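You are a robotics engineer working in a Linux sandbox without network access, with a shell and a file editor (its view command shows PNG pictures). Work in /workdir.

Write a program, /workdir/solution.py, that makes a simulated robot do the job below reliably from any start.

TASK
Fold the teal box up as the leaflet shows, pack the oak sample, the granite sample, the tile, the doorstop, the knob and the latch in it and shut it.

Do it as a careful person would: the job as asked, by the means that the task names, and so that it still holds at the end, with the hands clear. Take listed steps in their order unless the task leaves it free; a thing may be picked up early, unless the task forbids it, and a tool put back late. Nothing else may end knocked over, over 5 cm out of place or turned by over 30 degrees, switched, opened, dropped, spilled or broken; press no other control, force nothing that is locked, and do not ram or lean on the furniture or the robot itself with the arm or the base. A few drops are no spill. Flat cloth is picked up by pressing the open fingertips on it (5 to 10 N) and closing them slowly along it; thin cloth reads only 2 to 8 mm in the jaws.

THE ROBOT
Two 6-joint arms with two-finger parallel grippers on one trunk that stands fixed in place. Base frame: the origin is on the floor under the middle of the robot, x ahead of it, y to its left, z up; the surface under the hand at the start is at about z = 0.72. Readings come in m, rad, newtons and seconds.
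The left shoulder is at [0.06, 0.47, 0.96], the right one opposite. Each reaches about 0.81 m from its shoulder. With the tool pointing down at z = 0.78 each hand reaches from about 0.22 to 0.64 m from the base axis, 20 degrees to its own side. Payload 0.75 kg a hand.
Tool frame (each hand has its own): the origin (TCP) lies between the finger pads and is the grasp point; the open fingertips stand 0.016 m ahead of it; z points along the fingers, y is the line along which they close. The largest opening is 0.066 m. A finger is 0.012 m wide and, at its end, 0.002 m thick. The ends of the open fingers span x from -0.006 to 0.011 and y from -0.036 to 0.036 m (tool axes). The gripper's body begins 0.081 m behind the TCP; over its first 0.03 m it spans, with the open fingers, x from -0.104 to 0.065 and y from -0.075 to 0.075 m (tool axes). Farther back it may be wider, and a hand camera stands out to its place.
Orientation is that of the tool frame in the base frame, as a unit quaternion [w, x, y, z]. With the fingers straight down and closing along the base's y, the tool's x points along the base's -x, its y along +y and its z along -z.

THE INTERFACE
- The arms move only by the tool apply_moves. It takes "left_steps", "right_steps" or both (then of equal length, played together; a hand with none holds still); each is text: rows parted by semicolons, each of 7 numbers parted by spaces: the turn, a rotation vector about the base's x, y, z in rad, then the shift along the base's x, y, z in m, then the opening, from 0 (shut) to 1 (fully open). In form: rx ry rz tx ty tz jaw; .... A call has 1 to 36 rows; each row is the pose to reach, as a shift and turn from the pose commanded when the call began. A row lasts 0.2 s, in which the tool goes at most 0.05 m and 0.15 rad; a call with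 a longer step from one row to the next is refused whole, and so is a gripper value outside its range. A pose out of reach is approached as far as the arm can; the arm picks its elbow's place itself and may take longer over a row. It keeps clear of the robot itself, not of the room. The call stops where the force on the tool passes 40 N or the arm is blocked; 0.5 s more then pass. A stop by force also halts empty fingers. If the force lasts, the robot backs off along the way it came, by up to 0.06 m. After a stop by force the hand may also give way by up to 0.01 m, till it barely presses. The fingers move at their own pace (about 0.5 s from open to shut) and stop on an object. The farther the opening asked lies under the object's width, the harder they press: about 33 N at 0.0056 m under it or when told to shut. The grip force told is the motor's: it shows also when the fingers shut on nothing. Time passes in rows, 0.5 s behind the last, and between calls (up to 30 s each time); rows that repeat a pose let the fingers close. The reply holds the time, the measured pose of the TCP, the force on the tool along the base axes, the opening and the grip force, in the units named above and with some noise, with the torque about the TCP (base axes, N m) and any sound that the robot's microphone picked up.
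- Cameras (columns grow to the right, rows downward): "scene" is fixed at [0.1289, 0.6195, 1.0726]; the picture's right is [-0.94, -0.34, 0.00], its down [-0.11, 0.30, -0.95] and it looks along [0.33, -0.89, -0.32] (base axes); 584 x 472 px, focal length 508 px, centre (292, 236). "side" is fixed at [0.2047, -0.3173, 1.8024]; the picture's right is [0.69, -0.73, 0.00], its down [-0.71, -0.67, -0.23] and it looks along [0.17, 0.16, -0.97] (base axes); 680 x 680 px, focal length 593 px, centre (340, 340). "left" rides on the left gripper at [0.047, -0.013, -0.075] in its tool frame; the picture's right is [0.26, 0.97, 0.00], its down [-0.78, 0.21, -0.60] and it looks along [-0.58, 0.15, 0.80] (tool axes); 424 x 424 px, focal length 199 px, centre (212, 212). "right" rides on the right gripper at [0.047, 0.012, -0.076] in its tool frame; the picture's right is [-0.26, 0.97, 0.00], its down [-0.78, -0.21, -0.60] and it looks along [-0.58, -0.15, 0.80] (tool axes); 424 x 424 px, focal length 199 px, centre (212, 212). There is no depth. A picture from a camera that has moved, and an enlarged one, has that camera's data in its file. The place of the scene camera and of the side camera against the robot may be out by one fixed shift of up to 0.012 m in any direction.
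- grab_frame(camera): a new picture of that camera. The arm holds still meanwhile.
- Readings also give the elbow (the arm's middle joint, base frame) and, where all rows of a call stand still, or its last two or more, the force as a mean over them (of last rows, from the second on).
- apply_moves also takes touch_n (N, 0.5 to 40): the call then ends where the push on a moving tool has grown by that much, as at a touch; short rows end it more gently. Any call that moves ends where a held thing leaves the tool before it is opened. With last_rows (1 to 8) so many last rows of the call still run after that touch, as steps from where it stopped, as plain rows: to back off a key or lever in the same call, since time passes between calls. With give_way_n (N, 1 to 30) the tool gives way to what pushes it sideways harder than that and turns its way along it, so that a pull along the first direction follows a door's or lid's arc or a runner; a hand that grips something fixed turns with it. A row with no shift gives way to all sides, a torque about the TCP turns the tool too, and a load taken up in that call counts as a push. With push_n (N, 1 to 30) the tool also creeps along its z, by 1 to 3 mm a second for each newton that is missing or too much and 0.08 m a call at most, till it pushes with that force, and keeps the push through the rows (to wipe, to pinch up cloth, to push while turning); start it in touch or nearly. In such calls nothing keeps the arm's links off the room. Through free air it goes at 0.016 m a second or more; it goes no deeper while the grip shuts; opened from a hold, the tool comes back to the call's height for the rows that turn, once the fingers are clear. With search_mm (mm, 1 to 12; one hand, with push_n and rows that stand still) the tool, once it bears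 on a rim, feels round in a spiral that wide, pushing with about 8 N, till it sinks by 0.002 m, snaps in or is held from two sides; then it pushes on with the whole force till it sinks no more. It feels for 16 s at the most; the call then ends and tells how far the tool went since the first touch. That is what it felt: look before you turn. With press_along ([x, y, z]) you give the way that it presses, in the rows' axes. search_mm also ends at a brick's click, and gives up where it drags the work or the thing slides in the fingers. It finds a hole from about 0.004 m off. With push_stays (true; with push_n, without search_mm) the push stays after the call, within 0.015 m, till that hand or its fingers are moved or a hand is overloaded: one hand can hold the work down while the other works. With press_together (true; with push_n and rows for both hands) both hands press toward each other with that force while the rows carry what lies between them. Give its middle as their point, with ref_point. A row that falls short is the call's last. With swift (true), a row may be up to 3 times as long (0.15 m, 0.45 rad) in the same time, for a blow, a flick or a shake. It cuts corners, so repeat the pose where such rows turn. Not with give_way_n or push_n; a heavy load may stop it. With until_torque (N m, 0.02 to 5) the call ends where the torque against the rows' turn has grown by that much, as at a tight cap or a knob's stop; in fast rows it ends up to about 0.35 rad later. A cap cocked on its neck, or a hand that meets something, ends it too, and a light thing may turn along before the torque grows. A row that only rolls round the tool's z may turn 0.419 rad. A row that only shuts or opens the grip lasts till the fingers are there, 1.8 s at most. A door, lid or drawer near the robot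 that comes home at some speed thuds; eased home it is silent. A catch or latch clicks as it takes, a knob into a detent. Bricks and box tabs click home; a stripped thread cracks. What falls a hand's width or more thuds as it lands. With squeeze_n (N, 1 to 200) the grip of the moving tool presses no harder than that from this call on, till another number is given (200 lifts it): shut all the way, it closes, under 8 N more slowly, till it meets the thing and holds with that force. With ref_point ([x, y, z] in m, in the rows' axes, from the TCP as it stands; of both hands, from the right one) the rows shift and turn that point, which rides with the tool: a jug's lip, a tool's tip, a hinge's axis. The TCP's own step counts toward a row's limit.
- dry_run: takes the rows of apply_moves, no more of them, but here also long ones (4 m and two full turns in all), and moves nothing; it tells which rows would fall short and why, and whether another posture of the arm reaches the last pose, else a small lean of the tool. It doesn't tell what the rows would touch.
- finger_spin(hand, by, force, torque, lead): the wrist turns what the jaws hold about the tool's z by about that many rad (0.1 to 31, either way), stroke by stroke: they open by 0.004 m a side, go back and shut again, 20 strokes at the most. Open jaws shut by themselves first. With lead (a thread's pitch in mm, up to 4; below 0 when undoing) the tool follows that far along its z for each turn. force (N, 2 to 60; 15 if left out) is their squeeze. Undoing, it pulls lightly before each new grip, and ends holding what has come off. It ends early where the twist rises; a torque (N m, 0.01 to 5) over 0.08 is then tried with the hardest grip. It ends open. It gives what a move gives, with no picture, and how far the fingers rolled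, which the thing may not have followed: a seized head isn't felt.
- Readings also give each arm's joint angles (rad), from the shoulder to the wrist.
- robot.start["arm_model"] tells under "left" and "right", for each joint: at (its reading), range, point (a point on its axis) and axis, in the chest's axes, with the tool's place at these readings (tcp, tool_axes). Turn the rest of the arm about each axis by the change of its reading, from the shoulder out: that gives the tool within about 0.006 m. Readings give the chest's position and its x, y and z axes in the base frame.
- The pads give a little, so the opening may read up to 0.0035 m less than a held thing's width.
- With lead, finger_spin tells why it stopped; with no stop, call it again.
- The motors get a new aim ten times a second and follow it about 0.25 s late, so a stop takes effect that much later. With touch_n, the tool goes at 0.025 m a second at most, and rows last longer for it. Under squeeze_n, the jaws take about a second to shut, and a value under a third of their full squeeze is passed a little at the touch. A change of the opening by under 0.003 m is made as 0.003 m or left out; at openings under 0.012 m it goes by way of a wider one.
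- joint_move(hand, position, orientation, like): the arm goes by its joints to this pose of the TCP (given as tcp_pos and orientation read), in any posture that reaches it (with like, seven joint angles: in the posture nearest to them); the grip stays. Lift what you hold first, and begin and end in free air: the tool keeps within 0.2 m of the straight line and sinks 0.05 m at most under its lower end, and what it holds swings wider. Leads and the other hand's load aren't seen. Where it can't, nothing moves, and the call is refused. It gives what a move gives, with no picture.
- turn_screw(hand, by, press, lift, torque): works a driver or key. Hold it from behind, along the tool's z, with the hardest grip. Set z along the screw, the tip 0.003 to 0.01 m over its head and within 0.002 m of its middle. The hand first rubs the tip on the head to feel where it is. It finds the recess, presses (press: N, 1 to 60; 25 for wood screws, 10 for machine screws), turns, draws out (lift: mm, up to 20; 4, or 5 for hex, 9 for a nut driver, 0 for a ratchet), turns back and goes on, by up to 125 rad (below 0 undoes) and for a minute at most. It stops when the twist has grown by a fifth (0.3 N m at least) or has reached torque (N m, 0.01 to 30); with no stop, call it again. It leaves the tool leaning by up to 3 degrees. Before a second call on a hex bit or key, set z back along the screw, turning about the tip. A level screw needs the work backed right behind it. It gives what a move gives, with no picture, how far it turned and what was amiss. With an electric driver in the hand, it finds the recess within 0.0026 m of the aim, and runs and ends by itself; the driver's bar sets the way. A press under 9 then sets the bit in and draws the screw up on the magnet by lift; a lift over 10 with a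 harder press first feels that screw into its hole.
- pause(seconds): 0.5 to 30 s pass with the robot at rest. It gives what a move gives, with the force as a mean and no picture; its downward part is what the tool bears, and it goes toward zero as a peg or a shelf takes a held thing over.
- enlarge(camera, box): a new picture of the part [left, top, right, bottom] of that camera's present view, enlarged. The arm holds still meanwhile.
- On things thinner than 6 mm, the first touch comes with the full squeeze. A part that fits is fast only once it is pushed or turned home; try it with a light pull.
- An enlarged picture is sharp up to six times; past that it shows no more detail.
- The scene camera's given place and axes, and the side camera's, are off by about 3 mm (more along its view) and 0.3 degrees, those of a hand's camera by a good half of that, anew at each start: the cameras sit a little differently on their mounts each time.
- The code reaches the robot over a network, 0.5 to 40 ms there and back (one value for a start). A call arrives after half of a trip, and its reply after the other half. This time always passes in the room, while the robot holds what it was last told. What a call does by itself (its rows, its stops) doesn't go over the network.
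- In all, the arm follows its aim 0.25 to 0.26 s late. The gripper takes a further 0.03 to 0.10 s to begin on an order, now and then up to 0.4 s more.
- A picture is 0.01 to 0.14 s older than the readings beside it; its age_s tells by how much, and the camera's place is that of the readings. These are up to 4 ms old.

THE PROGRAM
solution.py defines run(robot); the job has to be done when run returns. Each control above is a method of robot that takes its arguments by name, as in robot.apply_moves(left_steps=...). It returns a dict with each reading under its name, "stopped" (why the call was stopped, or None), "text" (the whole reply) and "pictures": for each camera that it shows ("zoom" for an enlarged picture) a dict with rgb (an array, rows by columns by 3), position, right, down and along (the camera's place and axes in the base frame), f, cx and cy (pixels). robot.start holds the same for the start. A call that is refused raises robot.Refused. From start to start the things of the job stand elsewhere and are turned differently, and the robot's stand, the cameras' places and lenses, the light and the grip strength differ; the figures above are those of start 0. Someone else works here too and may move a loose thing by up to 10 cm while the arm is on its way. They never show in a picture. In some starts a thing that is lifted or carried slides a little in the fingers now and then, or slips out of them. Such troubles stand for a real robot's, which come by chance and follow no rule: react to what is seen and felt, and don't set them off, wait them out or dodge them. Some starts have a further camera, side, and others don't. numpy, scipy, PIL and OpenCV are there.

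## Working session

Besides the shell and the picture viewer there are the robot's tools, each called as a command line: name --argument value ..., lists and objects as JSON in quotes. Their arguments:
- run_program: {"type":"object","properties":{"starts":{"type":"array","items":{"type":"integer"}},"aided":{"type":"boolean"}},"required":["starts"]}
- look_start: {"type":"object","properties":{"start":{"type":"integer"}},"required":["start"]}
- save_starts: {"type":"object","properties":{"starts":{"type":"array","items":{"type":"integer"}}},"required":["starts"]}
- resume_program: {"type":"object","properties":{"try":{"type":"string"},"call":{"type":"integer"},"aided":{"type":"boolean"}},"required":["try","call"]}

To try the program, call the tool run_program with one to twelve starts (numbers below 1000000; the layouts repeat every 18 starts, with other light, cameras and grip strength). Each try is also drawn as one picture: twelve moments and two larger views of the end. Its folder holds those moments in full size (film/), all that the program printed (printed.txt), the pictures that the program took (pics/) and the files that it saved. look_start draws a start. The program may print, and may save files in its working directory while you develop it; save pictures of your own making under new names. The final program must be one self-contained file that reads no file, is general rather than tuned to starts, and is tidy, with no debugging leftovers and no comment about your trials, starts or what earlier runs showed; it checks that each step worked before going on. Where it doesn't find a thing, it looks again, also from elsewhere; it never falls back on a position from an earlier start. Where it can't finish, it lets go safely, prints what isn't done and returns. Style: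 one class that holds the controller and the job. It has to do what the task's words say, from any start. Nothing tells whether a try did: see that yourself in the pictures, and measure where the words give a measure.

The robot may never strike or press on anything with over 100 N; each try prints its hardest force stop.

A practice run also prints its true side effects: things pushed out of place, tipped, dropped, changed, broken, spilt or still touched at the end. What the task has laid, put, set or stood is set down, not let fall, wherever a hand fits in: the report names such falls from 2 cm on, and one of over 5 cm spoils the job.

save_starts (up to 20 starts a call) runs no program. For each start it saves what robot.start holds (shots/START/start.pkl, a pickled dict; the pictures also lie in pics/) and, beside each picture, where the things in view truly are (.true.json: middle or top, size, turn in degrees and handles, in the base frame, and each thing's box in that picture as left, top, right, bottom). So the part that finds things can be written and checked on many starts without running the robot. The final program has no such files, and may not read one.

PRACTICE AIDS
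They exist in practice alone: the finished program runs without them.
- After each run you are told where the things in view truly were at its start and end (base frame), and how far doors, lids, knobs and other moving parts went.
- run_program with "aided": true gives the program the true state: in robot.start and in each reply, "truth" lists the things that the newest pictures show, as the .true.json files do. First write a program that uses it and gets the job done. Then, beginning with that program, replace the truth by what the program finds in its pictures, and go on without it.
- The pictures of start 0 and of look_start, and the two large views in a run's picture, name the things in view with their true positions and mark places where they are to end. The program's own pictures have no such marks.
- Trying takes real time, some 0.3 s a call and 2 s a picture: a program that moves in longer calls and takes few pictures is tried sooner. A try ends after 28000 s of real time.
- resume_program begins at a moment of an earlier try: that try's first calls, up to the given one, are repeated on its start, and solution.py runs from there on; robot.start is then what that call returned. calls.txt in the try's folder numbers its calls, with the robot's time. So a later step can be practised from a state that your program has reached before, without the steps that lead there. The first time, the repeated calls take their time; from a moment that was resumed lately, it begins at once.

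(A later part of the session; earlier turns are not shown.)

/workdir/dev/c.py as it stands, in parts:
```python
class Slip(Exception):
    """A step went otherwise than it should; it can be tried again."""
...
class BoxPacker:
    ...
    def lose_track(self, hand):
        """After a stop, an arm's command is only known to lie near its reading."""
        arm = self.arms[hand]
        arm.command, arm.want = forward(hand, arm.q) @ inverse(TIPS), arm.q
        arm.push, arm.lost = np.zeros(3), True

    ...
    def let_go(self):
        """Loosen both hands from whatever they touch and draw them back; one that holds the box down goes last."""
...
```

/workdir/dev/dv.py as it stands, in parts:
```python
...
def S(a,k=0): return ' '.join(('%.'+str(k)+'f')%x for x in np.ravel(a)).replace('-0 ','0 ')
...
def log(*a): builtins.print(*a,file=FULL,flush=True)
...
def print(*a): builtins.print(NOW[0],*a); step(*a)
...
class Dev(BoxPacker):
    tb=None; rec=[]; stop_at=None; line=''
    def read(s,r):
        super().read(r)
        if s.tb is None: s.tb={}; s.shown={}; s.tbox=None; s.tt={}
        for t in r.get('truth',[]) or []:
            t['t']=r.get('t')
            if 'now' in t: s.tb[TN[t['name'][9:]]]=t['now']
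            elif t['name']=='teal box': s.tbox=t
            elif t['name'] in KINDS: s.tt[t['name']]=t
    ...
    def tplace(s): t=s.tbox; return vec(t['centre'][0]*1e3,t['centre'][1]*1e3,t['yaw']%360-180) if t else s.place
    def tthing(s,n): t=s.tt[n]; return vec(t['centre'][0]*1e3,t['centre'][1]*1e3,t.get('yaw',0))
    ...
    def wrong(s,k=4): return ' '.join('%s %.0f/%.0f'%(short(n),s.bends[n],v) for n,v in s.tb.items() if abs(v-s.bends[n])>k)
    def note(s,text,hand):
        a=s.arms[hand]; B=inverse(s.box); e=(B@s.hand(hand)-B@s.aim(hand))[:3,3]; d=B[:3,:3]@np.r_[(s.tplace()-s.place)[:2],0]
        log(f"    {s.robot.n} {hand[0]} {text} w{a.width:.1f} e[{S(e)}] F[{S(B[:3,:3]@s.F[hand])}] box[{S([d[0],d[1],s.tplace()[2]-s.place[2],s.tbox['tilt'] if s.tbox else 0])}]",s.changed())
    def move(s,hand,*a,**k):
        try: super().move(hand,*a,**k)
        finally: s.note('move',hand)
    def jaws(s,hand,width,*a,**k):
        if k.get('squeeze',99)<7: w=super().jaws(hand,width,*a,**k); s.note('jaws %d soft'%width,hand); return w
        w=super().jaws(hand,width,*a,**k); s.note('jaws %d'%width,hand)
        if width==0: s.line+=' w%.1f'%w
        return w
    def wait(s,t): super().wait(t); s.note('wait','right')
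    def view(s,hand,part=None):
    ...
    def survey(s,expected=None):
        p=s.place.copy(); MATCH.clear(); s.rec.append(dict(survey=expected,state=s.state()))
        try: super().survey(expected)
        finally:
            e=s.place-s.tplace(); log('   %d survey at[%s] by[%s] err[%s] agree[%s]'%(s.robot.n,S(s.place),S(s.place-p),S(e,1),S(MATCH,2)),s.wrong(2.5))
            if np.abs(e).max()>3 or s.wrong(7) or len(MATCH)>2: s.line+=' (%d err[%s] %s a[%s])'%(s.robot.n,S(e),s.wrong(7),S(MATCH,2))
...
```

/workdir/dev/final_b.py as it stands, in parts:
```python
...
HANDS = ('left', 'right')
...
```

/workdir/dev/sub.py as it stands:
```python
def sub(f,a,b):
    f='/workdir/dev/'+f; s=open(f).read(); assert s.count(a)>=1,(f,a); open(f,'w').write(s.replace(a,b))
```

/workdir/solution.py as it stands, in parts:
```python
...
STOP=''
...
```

resume_program --try "085_start123" --call 175 --aided true

```text
start 123: the program ran to its end; ended at 1488 s after 589 calls; force stops 0; side effects: none; picture: runs/086_start123/film.png
truly, at the start (base frame, m): teal box middle [0.31, -0.242, 0.721], turned 179.0 degrees; oak sample middle [0.21, 0.167, 0.729], turned 132.0 degrees; teal box inside top [0.31, -0.243, 0.723], turned 179.0 degrees; granite sample middle [0.458, 0.077, 0.729], turned -84.0 degrees; tile middle [0.44, -0.022, 0.729], turned -170.0 degrees; doorstop middle [0.232, 0.008, 0.731], turned -86.0 degrees; knob middle [0.569, 0.004, 0.731], turned -165.0 degrees; latch middle [0.503, -0.203, 0.73], turned 68.0 degrees; teal box left side middle [0.431, -0.244, 0.721], turned to 0.0 degrees (shut 90.0, open 0.0); teal box front wall middle [0.313, -0.115, 0.721], turned to -0.0 degrees (shut 90.0, open 0.0); teal box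 inner wall middle [0.314, -0.06, 0.721], turned to 0.0 degrees (shut 90.0, open 0.0); teal box left front ear middle [0.434, -0.117, 0.721], turned to -0.0 degrees (shut 90.0, open 0.0); teal box wall top middle [0.313, -0.088, 0.721], turned to -0.0 degrees (shut 90.0, open 0.0); teal box back wall middle [0.307, -0.368, 0.721], turned to -0.0 degrees (shut 90.0, open 0.0); teal box right side middle [0.189, -0.239, 0.721], turned to 0.0 degrees (shut 90.0, open 0.0); teal box left back ear middle [0.428, -0.37, 0.721], turned to 0.0 degrees (shut 90.0, open 0.0)
truly, at the end (base frame, m): teal box middle [0.338, -0.262, 0.721], turned -173.0 degrees; oak sample middle [0.297, -0.326, 0.732], turned -83.0 degrees; teal box inside top [0.338, -0.264, 0.723], turned -173.0 degrees; granite sample middle [0.281, -0.223, 0.732], turned 98.0 degrees; tile middle [0.38, -0.21, 0.732], turned 97.0 degrees; doorstop middle [0.4, -0.32, 0.734], turned 42.0 degrees; knob middle [0.38, -0.271, 0.734], turned -96.0 degrees; latch middle [0.336, -0.274, 0.733], turned 98.0 degrees; teal box right back ear middle [0.281, -0.369, 0.746], turned to 89.4 degrees (shut 90.0, open 0.0); teal box back wall middle [0.351, -0.364, 0.746], turned to 87.3 degrees (shut 90.0, open 0.0); teal box lid middle [0.338, -0.269, 0.772], turned to 91.6 degrees (shut 90.0, open 0.0); teal box left back ear middle [0.419, -0.351, 0.746], turned to 89.4 degrees (shut 90.0, open 0.0); teal box right lid wing middle [0.246, -0.277, 0.753], turned to 87.8 degrees (shut 90.0, open 0.0); teal box right side middle [0.242, -0.274, 0.746], turned to 89.3 degrees (shut 90.0, open 0.0); teal box left lid wing middle [0.43, -0.254, 0.753], turned to 88.8 degrees (shut 90.0, open 0.0); teal box left side middle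 [0.433, -0.25, 0.746], turned to 89.3 degrees (shut 90.0, open 0.0)
truly, parts that move: teal box left side turns from 90 (shut) to 0 (open) degrees: 0 at the start, -0.4 to 138.5 on the way, 89.3 at the end; teal box front wall turns from 90 (shut) to 0 (open) degrees: -0 at the start, -6.4 to 90.5 on the way, 89.5 at the end; teal box inner wall turns from 90 (shut) to 0 (open) degrees: 0 at the start, -3.5 to 109.2 on the way, 97.3 at the end; teal box left front ear turns from 90 (shut) to 0 (open) degrees: -0 at the start, -6.4 to 158.1 on the way, 89.6 at the end; teal box wall top turns from 90 (shut) to 0 (open) degrees: -0 at the start, -0.1 to 103.3 on the way, 81.8 at the end; teal box back wall turns from 90 (shut) to 0 (open) degrees: -0 at the start, -3.4 to 87.3 on the way, 87.3 at the end; teal box right side turns from 90 (shut) to 0 (open) degrees: 0 at the start, -1.2 to 138.2 on the way, 89.3 at the end; teal box left back ear turns from 90 (shut) to 0 (open) degrees: 0 at the start, -6.2 to 158.3 on the way, 89.4 at the end
736 The box is folded, packed and shut.
736 END calls 764 t 1488 cpu 80 {'oak ': '-48 -59 12', 'gran': '-52 46 12', 'tile': '48 46 12', 'door': '54 -65 14', 'knob': '41 -14 14', 'latc': '-3 -12 13'} front 90 back 87 lid 92 tuck 88 w+ 89 w- 88
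```

```bash
cd /workdir/dev; grep -n "sorted(self.arms\|0.9 \* arm.width" c.py; cut -c1-240 ../runs/086_start123/steps.txt | head -8; grep -c REACH ../runs/086_start123/full.txt; ls ../runs | tail -3
```

```text
243:        for hand, arm in sorted(self.arms.items(), key=lambda item: -item[1].width):
247:                        if arm.jaw < 0.9 * arm.width - 0.7:
175 turn_ears fe-,be- w2.2 >[340 -300 0] gran:l[2 -1 1] w41.6 door:l[1 2] w42.7 tile:l[1 1 1] w44.3 w2.2 >[360 -120 0] w1.9 w2.2 | s+ 78 be- 92 fe- 89
313 turn_ears fe+,be+ w1.9 >[330 -240 -8] w1.9 w1.9 | s+ 83 fe+ 89 be+ 89
369 start_front  w1.9 | front 24 fe- 93
384 raise_front  w1.9 >[320 -360 0] w5.1 w3.0 (418 err[-1 4 -0] rim -6/10 a[0.94 0.98]) | front 34 rim 10
418 curl_rim  w2.4 | rim 54
434 roll_in  w1.9 >[340 -100 0] (451 err[0 1 -0]  a[0.86 0.86 0.87]) w20.8 w23.5 w14.6 w17.0 w8.9 w8.9 <click, click> | s+ 89 front 90 inner 98 rim 81 s- 89
496 start_back  w8.6 | back 24
512 pack  latc:r[1 5 0] w19.2 | 
2
085_start118
085_start123
086_start123
```

```bash
cd /workdir/dev && sed -n 70,140p dv.py | cut -c1-260; cat x_truth.py; sed -n 281,288p ../runs/085_start123/calls.txt | cut -c1-150
```

```text
    def survey(s,expected=None):
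        p=s.place.copy(); MATCH.clear(); s.rec.append(dict(survey=expected,state=s.state()))
        try: super().survey(expected)
        finally:
            e=s.place-s.tplace(); log('   %d survey at[%s] by[%s] err[%s] agree[%s]'%(s.robot.n,S(s.place),S(s.place-p),S(e,1),S(MATCH,2)),s.wrong(2.5))
            if np.abs(e).max()>3 or s.wrong(7) or len(MATCH)>2: s.line+=' (%d err[%s] %s a[%s])'%(s.robot.n,S(e),s.wrong(7),S(MATCH,2))
    def place_from(s,hand):
        p=super().place_from(hand); log('   place_from',S(p-s.place,1),S(p-s.tplace(),1)); return p
    def slide(s,p):
        super().slide(p); s.line+=' >[%s]'%S(s.place)
    def look_for_things(s,*a):
        try: return super().look_for_things(*a)
        finally:
            out=[]
            for n,p in s.thing_places().items():
                e=p-s.tthing(n) if n in s.tt else p*0; e[2]=(e[2]+90)%180-90; out.append('%s[%s]'%(n[:4],S(e[:2 if KINDS[n].round else 3])))
            s.line+=' things '+' '.join(out)
    def get_ready(s):
        if STATE:
            s.__dict__.update(pickle.loads(zlib.decompress(base64.b64decode(STATE)))); s.robot.n=s.calls; s.rec=[]
            if 'FRESH' in STOP:
                s.tb=None; s.read(s.robot.start)
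                for h in HANDS: s.lose_track(h); s.arms[h].jaw=s.arms[h].width
                s.survey({n:s.bends[n] for n in WINGS+('tuck','back','lid')}); print('fresh',s.place,s.wrong(0))
            return
        super().get_ready()
        step(s.robot.n,'ready [%s] err[%s] leaflet[%s]'%(S(s.place),S(s.place-s.tplace(),1),S(s.leaflet[:2,3])),s.line)
    def perform(s,action,args,bends):
        s.calls=NOW[0]=s.robot.n; s.line=''; before=dict(s.tb or s.bends); est=dict(s.bends)
        keep={k:v for k,v in s.__dict__.items() if k not in('robot','rec')}
        open('state_%d.txt'%s.calls,'wb').write(base64.b64encode(zlib.compress(pickle.dumps(keep))))
        name=action.__name__+' '+','.join(map(short,args))
        if s.stop_at and action.__name__ in s.stop_at: raise SystemExit
        log('==',s.calls,name)
        try: super().perform(action,args,bends)
        finally:
            now=s.tb or s.bends
            step(s.calls,name+s.line,'|',' '.join('%s %.0f'%(short(n),v) for n,v in now.items() if abs(v-before.get(n,0))>3))
MATCH=[]; match0=match
def match(*a):
    r=match0(*a); MATCH.append(r.agreement); return r
def run(robot):
    b=Dev(Counting(robot,0)); b.stop_at=STOP
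    try: b.work()
    except SystemExit: pass
    finally:
        pickle.dump(dict(rec=b.rec,fingers={h:getattr(a,'fingers',None) for h,a in b.arms.items()}),open('log.pkl','wb'))
        print('END calls',b.robot.n,'t %.0f cpu %.0f'%(b.t,time.process_time()),{n[:4]:S(apply(inverse(on_table(b.tplace())),vec(*b.tthing(n)[:2],b.tt[n]['centre'][2]*1e3))) for n in b.tt if n in b.packed},' '.join('%s %.0f'%(short(n),b.tb.get(n,0)) for n in('
def run(robot):
    seen={}
    print({k:[round(x,3) for x in robot.start[k]] for k in('right_tcp_pos','right_force')})
    for c in('scene','side','left','right'):
        for t in robot.grab_frame(camera=c)['truth']:
            if 'now' in t: seen[t['name'][9:]]=round(t['now'],1)
            elif t['name']=='teal box': seen['box']=(t['centre'],t['yaw'],t['tilt'])
    print(seen)
281 553.9 s apply_moves
282 560.8 s apply_moves
283 576.4 s pause
284 577.1 s apply_moves
285 578.2 s apply_moves
286 579.4 s apply_moves
287 580.5 s apply_moves
288 581.2 s apply_moves
```

```bash
cd /workdir/dev && python3 - <<'E'
from sub import sub
sub('dv.py',"""            if 'FRESH' in STOP:""","""            if 'MID' in STOP:
                s.tb=None; s.read(s.robot.start); s.read(s.robot.grab_frame(camera='scene')); s.place=s.tplace()
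                for n in s.things:
                    if n in s.tt: s.things[n]=s.tthing(n)
                for h in HANDS: s.lose_track(h); s.arms[h].jaw=0 if s.arms[h].width<10 else s.arms[h].width
                s.let_go(); s.survey({'side-':82,'front ear-':89,'back ear-':89}); print('mid',s.place,s.wrong(0))
            if 'FRESH' in STOP:""")
sub('dv.py',"""        try: super().move(hand,*a,**k)
        finally: s.note('move',hand)
""","""        try: super().move(hand,*a,**k)
        finally: s.note('move',hand)
        if 'FAULTS' in STOP and s.armed and DICE.random()<0.02:
            s.armed=False; f=[x for x in traceback.extract_stack() if x.name not in('move','perform','work','run','<module>')][-3:]
            raise Slip('TEST FAULT %d '%s.robot.n+' '.join('%s:%d'%(x.name,x.lineno) for x in f))
""")
sub('dv.py',"tb=None; rec=[]; stop_at=None; line=''","tb=None; rec=[]; stop_at=None; line=''; armed=False")
sub('dv.py',"NOW=[0]\n","NOW=[0]; import random; DICE=random.SystemRandom()\n")
sub('dv.py',"        log('==',s.calls,name)\n","        log('==',s.calls,name); s.armed=True\n")
sub('dv.py',"    def wait(s,t):","    def let_go(s): s.armed=False; super().let_go()\n    def wait(s,t):")
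E
./mk dev "MID start_front" 085_start123 175
```

```text
(no output)
```

resume_program --try "085_start123" --call 284 --aided true

```text
start 123: the program crashed; ended at 577 s after 0 calls; force stops 1, the hardest at 58 N; side effects: sb box inner is still touched; sb box right back ear is still touched; sb granite is still touched; granite sample was let fall 2 cm into its place; picture: runs/087_start123/film.png
truly, at the start (base frame, m): teal box middle [0.31, -0.242, 0.721], turned 179.0 degrees; oak sample middle [0.21, 0.167, 0.729], turned 132.0 degrees; teal box inside top [0.31, -0.243, 0.723], turned 179.0 degrees; granite sample middle [0.458, 0.077, 0.729], turned -84.0 degrees; tile middle [0.44, -0.022, 0.729], turned -170.0 degrees; doorstop middle [0.232, 0.008, 0.731], turned -86.0 degrees; knob middle [0.569, 0.004, 0.731], turned -165.0 degrees; latch middle [0.503, -0.203, 0.73], turned 68.0 degrees; teal box left side middle [0.431, -0.244, 0.721], turned to 0.0 degrees (shut 90.0, open 0.0); teal box front wall middle [0.313, -0.115, 0.721], turned to -0.0 degrees (shut 90.0, open 0.0); teal box inner wall middle [0.314, -0.06, 0.721], turned to 0.0 degrees (shut 90.0, open 0.0); teal box left front ear middle [0.434, -0.117, 0.721], turned to -0.0 degrees (shut 90.0, open 0.0); teal box wall top middle [0.313, -0.088, 0.721], turned to -0.0 degrees (shut 90.0, open 0.0); teal box back wall middle [0.307, -0.368, 0.721], turned to -0.0 degrees (shut 90.0, open 0.0); teal box right side middle [0.189, -0.239, 0.721], turned to 0.0 degrees (shut 90.0, open 0.0); teal box left back ear middle [0.428, -0.37, 0.721], turned to 0.0 degrees (shut 90.0, open 0.0)
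truly, at the end (base frame, m): teal box middle [0.371, -0.136, 0.722], turned 172.0 degrees; oak sample middle [0.205, 0.168, 0.729], turned 133.0 degrees; teal box inside top [0.371, -0.138, 0.724], turned 172.0 degrees; granite sample middle [0.465, 0.094, 0.729], turned -89.0 degrees; tile middle [0.471, 0.16, 0.729], turned 5.0 degrees; doorstop middle [0.232, 0.008, 0.731], turned -86.0 degrees; knob middle [0.569, 0.004, 0.731], turned -165.0 degrees; latch middle [0.503, -0.203, 0.73], turned 68.0 degrees; teal box right back ear middle [0.274, -0.196, 0.747], turned to 158.3 degrees (shut 90.0, open 0.0); teal box inner wall middle [0.397, 0.043, 0.721], turned to 0.1 degrees (shut 90.0, open 0.0); teal box wall top middle [0.393, 0.016, 0.721], turned to -0.1 degrees (shut 90.0, open 0.0); teal box right side middle [0.275, -0.122, 0.747], turned to 88.1 degrees (shut 90.0, open 0.0); teal box left front ear middle [0.489, -0.025, 0.746], turned to 2.6 degrees (shut 90.0, open 0.0); teal box front wall middle [0.389, -0.012, 0.722], turned to 0.3 degrees (shut 90.0, open 0.0); teal box back wall middle [0.353, -0.261, 0.723], turned to -0.5 degrees (shut 90.0, open 0.0); teal box right front ear middle [0.318, -0.03, 0.747], turned to 90.7 degrees (shut 90.0, open 0.0)
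truly, parts that move: teal box left side turns from 90 (shut) to 0 (open) degrees: 0 at the start, 0 to 81.1 on the way, 77 at the end; teal box front wall turns from 90 (shut) to 0 (open) degrees: -0 at the start, -5 to 0.5 on the way, 0.3 at the end; teal box inner wall turns from 90 (shut) to 0 (open) degrees: 0 at the start, 0 to 2.7 on the way, 0.1 at the end; teal box left front ear turns from 90 (shut) to 0 (open) degrees: -0 at the start, -0 to 2.6 on the way, 2.6 at the end; teal box wall top turns from 90 (shut) to 0 (open) degrees: -0 at the start, -0.1 to 1.4 on the way, -0.1 at the end; teal box back wall turns from 90 (shut) to 0 (open) degrees: -0 at the start, -0.7 to 0.2 on the way, -0.5 at the end; teal box right side turns from 90 (shut) to 0 (open) degrees: 0 at the start, 0 to 88.1 on the way, 88.1 at the end; teal box left back ear turns from 90 (shut) to 0 (open) degrees: 0 at the start, -1 to 0 on the way, -1 at the end
Traceback (most recent call last):
  File "solution.py", line 2171, in run
    b=Dev(Counting(robot,0)); b.stop_at=STOP
  File "solution.py", line 838, in __init__
    self.read(robot.start)
    ~~~~~~~~~^^^^^^^^^^^^^
  File "solution.py", line 2083, in read
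    if 'out of reach' in r.get('text',''): log('   REACH',[l[:200] for l in r['text'].split('\n') if 'reach' in l],{h:S(a.q,2)+' want '+S(a.want,2) for h,a in s.arms.items()})
                                                                                                                                          ^^^^^^
AttributeError: 'types.SimpleNamespace' object has no attribute 'want'
```

```bash
cd /workdir/dev && python3 - <<'E'
from sub import sub
sub('dv.py',"' want '+S(a.want,2) for h,a","' want '+S(getattr(a,'want',0),2) for h,a")
E
./mk dev "MID start_front" 085_start123 175; tail -2 ../solution.py | cut -c1-80
```

```text
STOP='MID start_front'
STATE='eJzsfQl8FUW2ftgDsoRFFlEWcYmiAoqKoiYkKsgaFtkESViDbGETEJWwgwQBCSI6jqLjgOP40
```

resume_program --try "085_start123" --call 284 --aided true

```text
start 123: the program ran to its end; ended at 1467 s after 519 calls; force stops 1, the hardest at 40 N; side effects: none; picture: runs/088_start123/film.png
truly, at the start (base frame, m): teal box middle [0.31, -0.242, 0.721], turned 179.0 degrees; oak sample middle [0.21, 0.167, 0.729], turned 132.0 degrees; teal box inside top [0.31, -0.243, 0.723], turned 179.0 degrees; granite sample middle [0.458, 0.077, 0.729], turned -84.0 degrees; tile middle [0.44, -0.022, 0.729], turned -170.0 degrees; doorstop middle [0.232, 0.008, 0.731], turned -86.0 degrees; knob middle [0.569, 0.004, 0.731], turned -165.0 degrees; latch middle [0.503, -0.203, 0.73], turned 68.0 degrees; teal box left side middle [0.431, -0.244, 0.721], turned to 0.0 degrees (shut 90.0, open 0.0); teal box front wall middle [0.313, -0.115, 0.721], turned to -0.0 degrees (shut 90.0, open 0.0); teal box inner wall middle [0.314, -0.06, 0.721], turned to 0.0 degrees (shut 90.0, open 0.0); teal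 box left front ear middle [0.434, -0.117, 0.721], turned to -0.0 degrees (shut 90.0, open 0.0); teal box wall top middle [0.313, -0.088, 0.721], turned to -0.0 degrees (shut 90.0, open 0.0); teal box back wall middle [0.307, -0.368, 0.721], turned to -0.0 degrees (shut 90.0, open 0.0); teal box right side middle [0.189, -0.239, 0.721], turned to 0.0 degrees (shut 90.0, open 0.0); teal box left back ear middle [0.428, -0.37, 0.721], turned to 0.0 degrees (shut 90.0, open 0.0)
truly, at the end (base frame, m): teal box middle [0.457, 0.139, 0.739], turned -171.0 degrees; oak sample middle [0.205, 0.168, 0.729], turned 133.0 degrees; teal box inside top [0.457, 0.138, 0.74], turned -171.0 degrees; tile middle [0.283, 0.2, 0.729], turned -13.0 degrees; doorstop middle [0.232, 0.008, 0.731], turned -86.0 degrees; knob middle [0.569, 0.004, 0.731], turned -165.0 degrees; latch middle [0.503, -0.203, 0.73], turned 68.0 degrees; teal box inner wall middle [0.435, 0.25, 0.798], turned to 69.6 degrees (shut 90.0, open 0.0); teal box wall top middle [0.434, 0.27, 0.783], turned to 30.7 degrees (shut 90.0, open 0.0); teal box right front ear middle [0.361, 0.221, 0.769], turned to 94.5 degrees (shut 90.0, open 0.0); teal box front wall middle [0.438, 0.255, 0.761], turned to 49.0 degrees (shut 90.0, open 0.0); teal box left front ear middle [0.509, 0.247, 0.776], turned to 88.3 degrees (shut 90.0, open 0.0); teal box right side middle [0.351, 0.123, 0.752], turned to 66.2 degrees (shut 90.0, open 0.0); teal box lid flap middle [0.511, -0.22, 0.745], turned to 0.4 degrees (shut 90.0, open 0.0); teal box right lid wing middle [0.385, -0.125, 0.731], turned to 1.4 degrees (shut 90.0, open 0.0)
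truly, parts that move: teal box left side turns from 90 (shut) to 0 (open) degrees: 0 at the start, 0 to 88.4 on the way, 82.8 at the end; teal box front wall turns from 90 (shut) to 0 (open) degrees: -0 at the start, -0.7 to 91.6 on the way, 49 at the end; teal box inner wall turns from 90 (shut) to 0 (open) degrees: 0 at the start, 0 to 130.5 on the way, 69.6 at the end; teal box left front ear turns from 90 (shut) to 0 (open) degrees: -0 at the start, -0 to 160.1 on the way, 88.3 at the end; teal box wall top turns from 90 (shut) to 0 (open) degrees: -0 at the start, -0.2 to 60.3 on the way, 30.7 at the end; teal box back wall turns from 90 (shut) to 0 (open) degrees: -0 at the start, -1.5 to 18 on the way, 2.9 at the end; teal box right side turns from 90 (shut) to 0 (open) degrees: 0 at the start, 0 to 88.1 on the way, 66.2 at the end; teal box left back ear turns from 90 (shut) to 0 (open) degrees: 0 at the start, -1 to 158.8 on the way, 90.2 at the end
0 mid [ 369.1 -131.2   -8.1] be- 94/95 inner 0/0 rim 0/-0 s- 78/78 fe+ 3/3 front 0/-0 back 1/0 fe- 93/91 s+ 77/77 be+ -1/-1 w- -0/0 lid -1/0
417 roll in did not work: stopped in row 3 (left hand): the held thing left the tool; the commanded pose is now the measured one
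471 roll in did not work: stopped in row 3 (left hand): the held thing left the tool; the commanded pose is now the measured one
523 roll in did not work: stopped in row 1 (right hand): the force on the tool passed its limit at 40 N (the readings are from after the stop); the commanded pose is now the measured one
671 lock front did not work: the right hand holds 0.0 mm
671 Not done (the box is not to be made out): the box is neither folded up nor shut; not packed: oak sample, granite sample, tile, doorstop, knob, latch.
671 END calls 694 t 1468 cpu 149 {} front 49 back 3 lid 1 tuck 0 w+ -0 w- 1
```

```bash
cd /workdir/dev && cut -c1-330 ../runs/088_start123/steps.txt; ./fl 088_start123 "curl_rim" "471 " 170 | head -100
```

```text
mid [ 369.1 -131.2   -8.1] be- 94/95 inner 0/0 rim 0/-0 s- 78/78 fe+ 3/3 front 0/-0 back 1/0 fe- 93/91 s+ 77/77 be+ -1/-1 w- -0/0 lid -1/0
187 turn_ears fe+,be+ w1.9 >[330 -240 -8] w1.9 w1.9 | fe+ 88 s+ 83 be+ 90
243 start_front  w1.9 >[360 -440 -16] (259 err[-1 4 0]  a[0.99 0.99]) w1.9 (275 err[-1 5 -0]  a[0.97 0.97]) | front 24 fe- 95
275 raise_front  w5.1 w3.5 (294 err[0 7 1]  a[0.97 0.97]) | rim 6 front 36
294 curl_rim  w1.9 (311 err[-1 4 -0] inner -1/32 rim 51/26 a[0.98 0.98]) | inner 32 rim 26 front 29
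311 roll_in  tile:l[1 -1 0] w45.6 gran:l[2 -2 1] w41.6 w1.9 >[330 -100 -24] (372 err[0 1 -0] inner 1/32 rim 53/26 a[0.94 0.94]) w8.6 w8.4 w8.9 (417 err[1 -2 -0] inner 41/71 rim 72/34 front 44/52 fe- 97/88 a[0.93 0.97]) | inner 71 rim 34 front 52 fe- 88
roll in did not work: stopped in row 3 (left hand): the held thing left the tool; the commanded pose is now the measured one
417 roll_in  w35.4 w41.3 w41.3 w40.2 w39.4 w39.4 w38.9 w38.1 (471 err[2 -3 -0] inner 44/56 rim 40/23 fe- 97/86 a[0.86 0.96]) | inner 56 rim 23
roll in did not work: stopped in row 3 (left hand): the held thing left the tool; the commanded pose is now the measured one
471 roll_in  w34.3 w39.2 w43.2 w40.0 w39.4 w39.4 w38.6 w38.1 (523 err[0 0 0] inner 67/56 rim 12/21 a[0.95 0.97]) | fe+ 94 fe- 92
roll in did not work: stopped in row 1 (right hand): the force on the tool passed its limit at 40 N (the readings are from after the stop); the commanded pose is now the measured one
523 roll_in  w1.9 >[360 -60 -8] (540 err[0 2 -0] inner 67/56 rim 12/21 a[0.98 0.98]) w13.2 (572 err[0 0 0] inner 88/71 rim 9/28 fe- 95/88 a[0.96 0.98]) | inner 71 rim 28 fe+ 88 fe- 88
572 roll_in  w8.6 w8.6 w8.4 (610 err[1 0 -0] inner 97/72 rim 7/34 fe- 96/88 a[0.93 0.98]) | rim 34
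610 roll_in  w22.1 w23.2 w21.9 w23.0 w21.6 w22.7 w21.3 w21.6 (671 err[5 0 -1] be- 97/2 inner 98/77 rim 81/32 front 90/52 a[0.11 0.09 0.78 0.84 0.89 0.35 0.39 0.78 0.83 0.85 0.34 0.28 0.88 0.87]) | be- 2 inner 77
lock front did not work: the right hand holds 0.0 mm
671 lock_front  w0.0 (692 err[-27 -15 -2] be- 97/10 inner 98/70 rim 81/31 s- 89/66 front 90/49 a[0.52 0.52 0.52 0.52 0.51 0.59 0.59 0.58 0.58 0.66 0.55 0.55 0.56 0.56 0.73]) | be- 10 inner 70 s- 66 fe- 94
Not done (the box is not to be made out): the box is neither folded up nor shut; not packed: oak sample, granite sample, tile, doorstop, knob, latch.
END calls 694 t 1468 cpu 149 {} front 49 back 3 lid 1 tuck 0 w+ -0 w- 1
== 294 curl_rim 
297 glance by[1.4 0.9 -0.1] err[1.4 7.8 0.5] rim 2/6 fe+ 91/88 front 40/36 fe- 98/95
300 r move w25.9 e[2 1 1] F[3 6 -4] box[0 -8 -1 0] 
302 r jaws 0 w1.9 e[2 1 1] F[3 4 0] box[0 -8 -1 0] front 34
303 r move w2.2 e[-1 -2 -1] F[3 1 5] box[-1 -10 0 0] inner 63 rim 52 front 22
304 r wait w2.2 e[-2 -2 -2] F[2 1 5] box[-1 -10 1 0] 
305 r move w1.9 e[-1 1 0] F[-4 -3 2] box[-2 -8 0 0] inner 32 rim 26 front 29
306 r jaws 24 w24.0 e[-1 1 0] F[-4 -3 0] box[-2 -8 0 0] 
307 r move w24.0 e[0 -1 -0] F[1 -1 -4] box[-2 -8 0 0] 
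311 survey at[364 -444 -12] by[-5 -4 0] err[-1.4 4.2 -0.2] agree[0.98 0.98] inner -1/32 rim 51/26 fe+ 91/88 fe- 98/95 be+ 93/90
294 curl_rim  w1.9 (311 err[-1 4 -0] inner -1/32 rim 51/26 a[0.98 0.98]) | inner 32 rim 26 front 29
== 311 roll_in 
316 spot tile by[0.7 -1.1 0.2] err[0.7 -1.1 0.2]
319 l move w65.9 e[2 -1 1] F[1 -1 -3] box[2 -4 0 0] 
322 l move w65.9 e[-1 -1 -0] F[8 -3 -4] box[2 -4 0 0] 
323 l jaws 0 w45.6 e[-4 -1 0] F[7 -3 0] box[2 -4 0 0] 
324 l move w45.4 e[-2 -2 -3] F[1 0 -4] box[2 -4 0 0] 
330 l move w45.4 e[0 0 1] F[4 -2 -4] box[2 -4 0 0] 
331 l move w45.4 e[0 3 -1] F[-4 4 10] box[2 -4 0 0] 
332 l jaws 54 w54.3 e[-1 3 -1] F[2 1 -0] box[2 -4 0 0] 
333 l move w54.3 e[2 2 1] F[0 -1 -3] box[2 -4 0 0] 
337 spot granite sample by[-6.0 2.3 6.7] err[2.0 -1.7 0.7]
340 l move w65.9 e[1 0 2] F[8 -5 -3] box[2 -4 0 0] 
343 l move w65.9 e[1 -1 2] F[9 -4 -3] box[2 -4 0 0] 
344 l jaws 0 w41.6 e[0 -2 3] F[-1 -1 0] box[2 -4 0 0] 
345 l move w41.6 e[-2 -2 0] F[1 0 -5] box[2 -4 0 0] 
351 l move w41.6 e[0 0 0] F[-5 2 1] box[2 -4 0 0] 
352 l move w41.6 e[1 -1 3] F[-7 3 10] box[2 -4 0 0] 
353 l jaws 50 w50.5 e[0 0 2] F[0 0 0] box[2 -4 0 0] 
354 l move w50.5 e[0 0 3] F[0 0 -3] box[2 -4 0 0] 
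359 glance by[1.6 -0.8 -0.1] err[0.2 3.4 -0.2] inner -0/32 rim 51/26 fe+ 91/88 fe- 98/95 be+ 93/90
361 r move w25.9 e[0 0 -1] F[-3 -1 1] box[1 -3 0 0] 
362 r jaws 0 w1.9 e[0 1 -1] F[-3 -1 0] box[1 -3 0 0] 
363 r move w1.9 e[0 1 -1] F[-3 -2 1] box[1 -3 0 0] 
364 r move w1.9 e[-3 -1 -1] F[-5 -5 2] box[-110 325 -11 1] s+ 79
365 r move w1.9 e[-2 0 -1] F[-2 -2 2] box[-1 -4 1 0] 
366 r jaws 22 w21.9 e[-2 1 -1] F[-3 -6 1] box[-1 -3 1 0] 
367 r move w21.9 e[2 -2 2] F[0 -1 -3] box[-1 -3 1 0] 
372 survey at[328 -101 -23] by[-2 -1 1] err[-0.1 0.9 -0.1] agree[0.94 0.94] inner 1/32 rim 53/26 w+ -2/0
377 r move w0.0 e[-1 1 0] F[2 5 -4] box[0 -1 0 0] 
378 r move w0.0 e[0 0 -0] F[-1 -4 7] box[0 -1 0 0] 
379 r move w0.0 e[0 1 -0] F[-2 -2 13] box[1 1 0 0] 
380 r move w0.0 e[0 0 -1] F[0 1 16] box[1 1 0 0] 
383 glance by[0.7 0.7 0.2] err[-0.4 0.7 0.1] inner 1/32 rim 52/26 w+ -2/0
384 l move w50.0 e[0 4 -2] F[-6 4 3] box[1 0 0 0] inner 44 rim 38 front 61
385 l move w50.5 e[3 7 -2] F[-5 5 2] box[1 0 0 0] inner 40 rim 32 front 74
386 l move w47.5 e[1 3 3] F[0 2 -1] box[1 0 0 0] inner 44 rim 37 front 82
387 l move w48.1 e[2 1 3] F[-5 3 6] box[1 0 0 0] inner 56 rim 40 fe+ 99 front 90 fe- 105
388 l move w44.0 e[3 -2 14] F[-11 8 20] box[1 0 0 0] inner 65 rim 37
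389 l move w40.8 e[3 -3 22] F[-15 11 27] box[1 0 0 0] inner 80 rim 30 fe+ 98 fe- 103
390 l move w29.4 e[-1 0 2] F[-6 5 5] box[1 0 0 0] inner 98 rim 57 fe+ 89 front 88 fe- 89
391 r move w0.0 e[-1 0 -1] F[-1 -3 8] box[1 0 0 0] 
392 r move w0.0 e[0 2 -0] F[-2 -2 7] box[0 0 0 0] 
393 r move w0.0 e[0 2 -0] F[-1 -1 8] box[0 0 0 0] 
394 l move w21.3 e[-2 1 -2] F[5 -3 -7] box[0 0 0 0] inner 109
STOP stopped in row 3 (left hand): the held thing left the tool; the commanded pose is now the measured one
395 l move w11.1 e[0 0 0] F[-3 2 0] box[1 1 0 0] inner 119 front 90
396 r move w0.0 e[-1 4 5] F[1 3 -3] box[0 0 0 0] 
397 r move w0.0 e[-2 -3 2] F[1 1 1] box[0 0 0 0] 
398 r move w0.0 e[-3 -6 0] F[0 1 6] box[0 0 0 0] 
399 l jaws 0 w8.6 e[-1 0 -0] F[0 -2 -0] box[0 0 0 0] rim 58
400 l jaws 0 w8.4 e[-1 0 -1] F[-1 0 -1] box[0 0 0 0] 
401 l jaws 0 soft w8.9 e[-1 0 -1] F[-6 3 0] box[0 0 0 0] 
402 l move w9.2 e[-3 1 -7] F[-6 4 22] box[0 0 0 0] 
403 l jaws 0 w8.9 e[-3 1 -7] F[-7 5 21] box[0 0 0 0] 
404 l jaws 0 soft w9.2 e[-3 1 -7] F[-3 1 22] box[0 0 0 0] 
405 l move w9.2 e[-3 1 -2] F[-15 11 28] box[0 0 0 0] 
406 l move w8.9 e[-5 2 -7] F[3 -3 -4] box[-1 0 1 0] 
407 l jaws 24 soft w24.3 e[-5 1 -7] F[0 -1 0] box[-1 0 1 0] inner 115 rim 53
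408 l move w24.0 e[-6 3 -13] F[1 0 -3] box[-1 1 1 0] inner 71 rim 34 front 52
409 r move w0.0 e[-3 1 5] F[-1 1 -2] box[-1 1 1 0] 
417 survey at[329 -101 -22] by[0 -1 1] err[0.7 -1.9 -0.3] agree[0.93 0.97] inner 41/71 rim 72/34 front 44/52 fe- 97/88
311 roll_in  tile:l[1 -1 0] w45.6 gran:l[2 -2 1] w41.6 w1.9 >[330 -100 -24] (372 err[0 1 -0] inner 1/32 rim 53/26 a[0.94 0.94]) w8.6 w8.4 w8.9 (417 err[1 -2 -0] inner 41/
== 417 roll_in 
422 r move w0.0 e[0 1 2] F[1 2 -2] box[-1 2 0 0] s- 83 s+ 83
423 r move w0.0 e[0 -1 -1] F[0 -5 9] box[-1 2 0 0] 
424 r move w0.0 e[1 0 -1] F[0 -1 13] box[-1 2 0 0] 
425 r move w0.0 e[0 0 -1] F[1 -3 20] box[-2 2 0 0] 
428 glance by[1.5 0.4 0.0] err[2.2 -2.5 -0.2] inner 40/71 rim 71/34 front 44/52 fe- 97/88
429 l move w51.0 e[-2 2 -1] F[-7 2 2] box[-3 2 0 0] 
430 l move w51.3 e[1 4 -1] F[-6 5 3] box[-3 2 0 0] front 83
431 l move w46.4 e[1 4 2] F[-6 4 -1] box[-3 2 0 0] 
432 l move w45.9 e[2 5 -2] F[-6 4 4] box[-3 2 0 0] inner 77 fe- 94
433 l move w43.2 e[-4 2 -6] F[-6 3 0] box[-3 2 0 0] inner 90 rim 39 front 85 fe- 89
434 l move w40.0 e[-5 1 -5] F[-4 1 2] box[-3 2 0 0] inner 94
435 l move w34.6 e[-5 1 -4] F[-5 4 4] box[-3 2 0 0] inner 101 front 87
436 r move w0.0 e[0 0 -0] F[-3 -8 12] box[-2 2 0 0] 
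437 l move w33.2 e[-4 -2 -4] F[9 -6 -4] box[-3 4 0 0] 
438 l move w36.5 e[-6 -6 -2] F[8 -8 -3] box[-4 6 0 1] rim 36
439 l jaws 0 w35.4 e[-7 -5 -2] F[4 -5 -4] box[-4 7 0 1] inner 105 rim 32
440 l jaws 40 w42.9 e[-3 -3 2] F[2 -2 -1] box[-4 6 0 0] inner 83 fe+ 88 front 75
441 l move w42.7 e[2 5 2] F[-11 10 4] box[1 2 -1 0] rim 28 fe+ 97 front 86 fe- 93
442 l jaws 0 w41.3 e[2 5 1] F[-11 9 4] box[1 2 -1 0] inner 94 rim 20
443 l move w41.3 e[-2 -1 1] F[10 -7 -1] box[-1 2 0 0] rim 17 fe+ 88 front 77 fe- 87
444 l jaws 0 w41.3 e[-3 -1 -0] F[11 -7 -0] box[-1 2 0 0] 
445 l jaws 46 w46.2 e[0 2 2] F[9 -5 -3] box[-1 2 0 0] inner 71 rim 26 front 71
446 l move w46.7 e[4 8 1] F[-8 9 2] box[-1 2 0 0] front 84
447 l jaws 0 w40.2 e[4 10 -0] F[-8 9 4] box[-1 2 0 0] inner 84 rim 14 front 86 fe- 89
448 l move w39.4 e[3 8 -2] F[12 -6 -7] box[-1 2 1 1] inner 92 front 68
449 l jaws 0 w39.4 e[3 7 -2] F[11 -5 -7] box[-1 3 1 1] 
```

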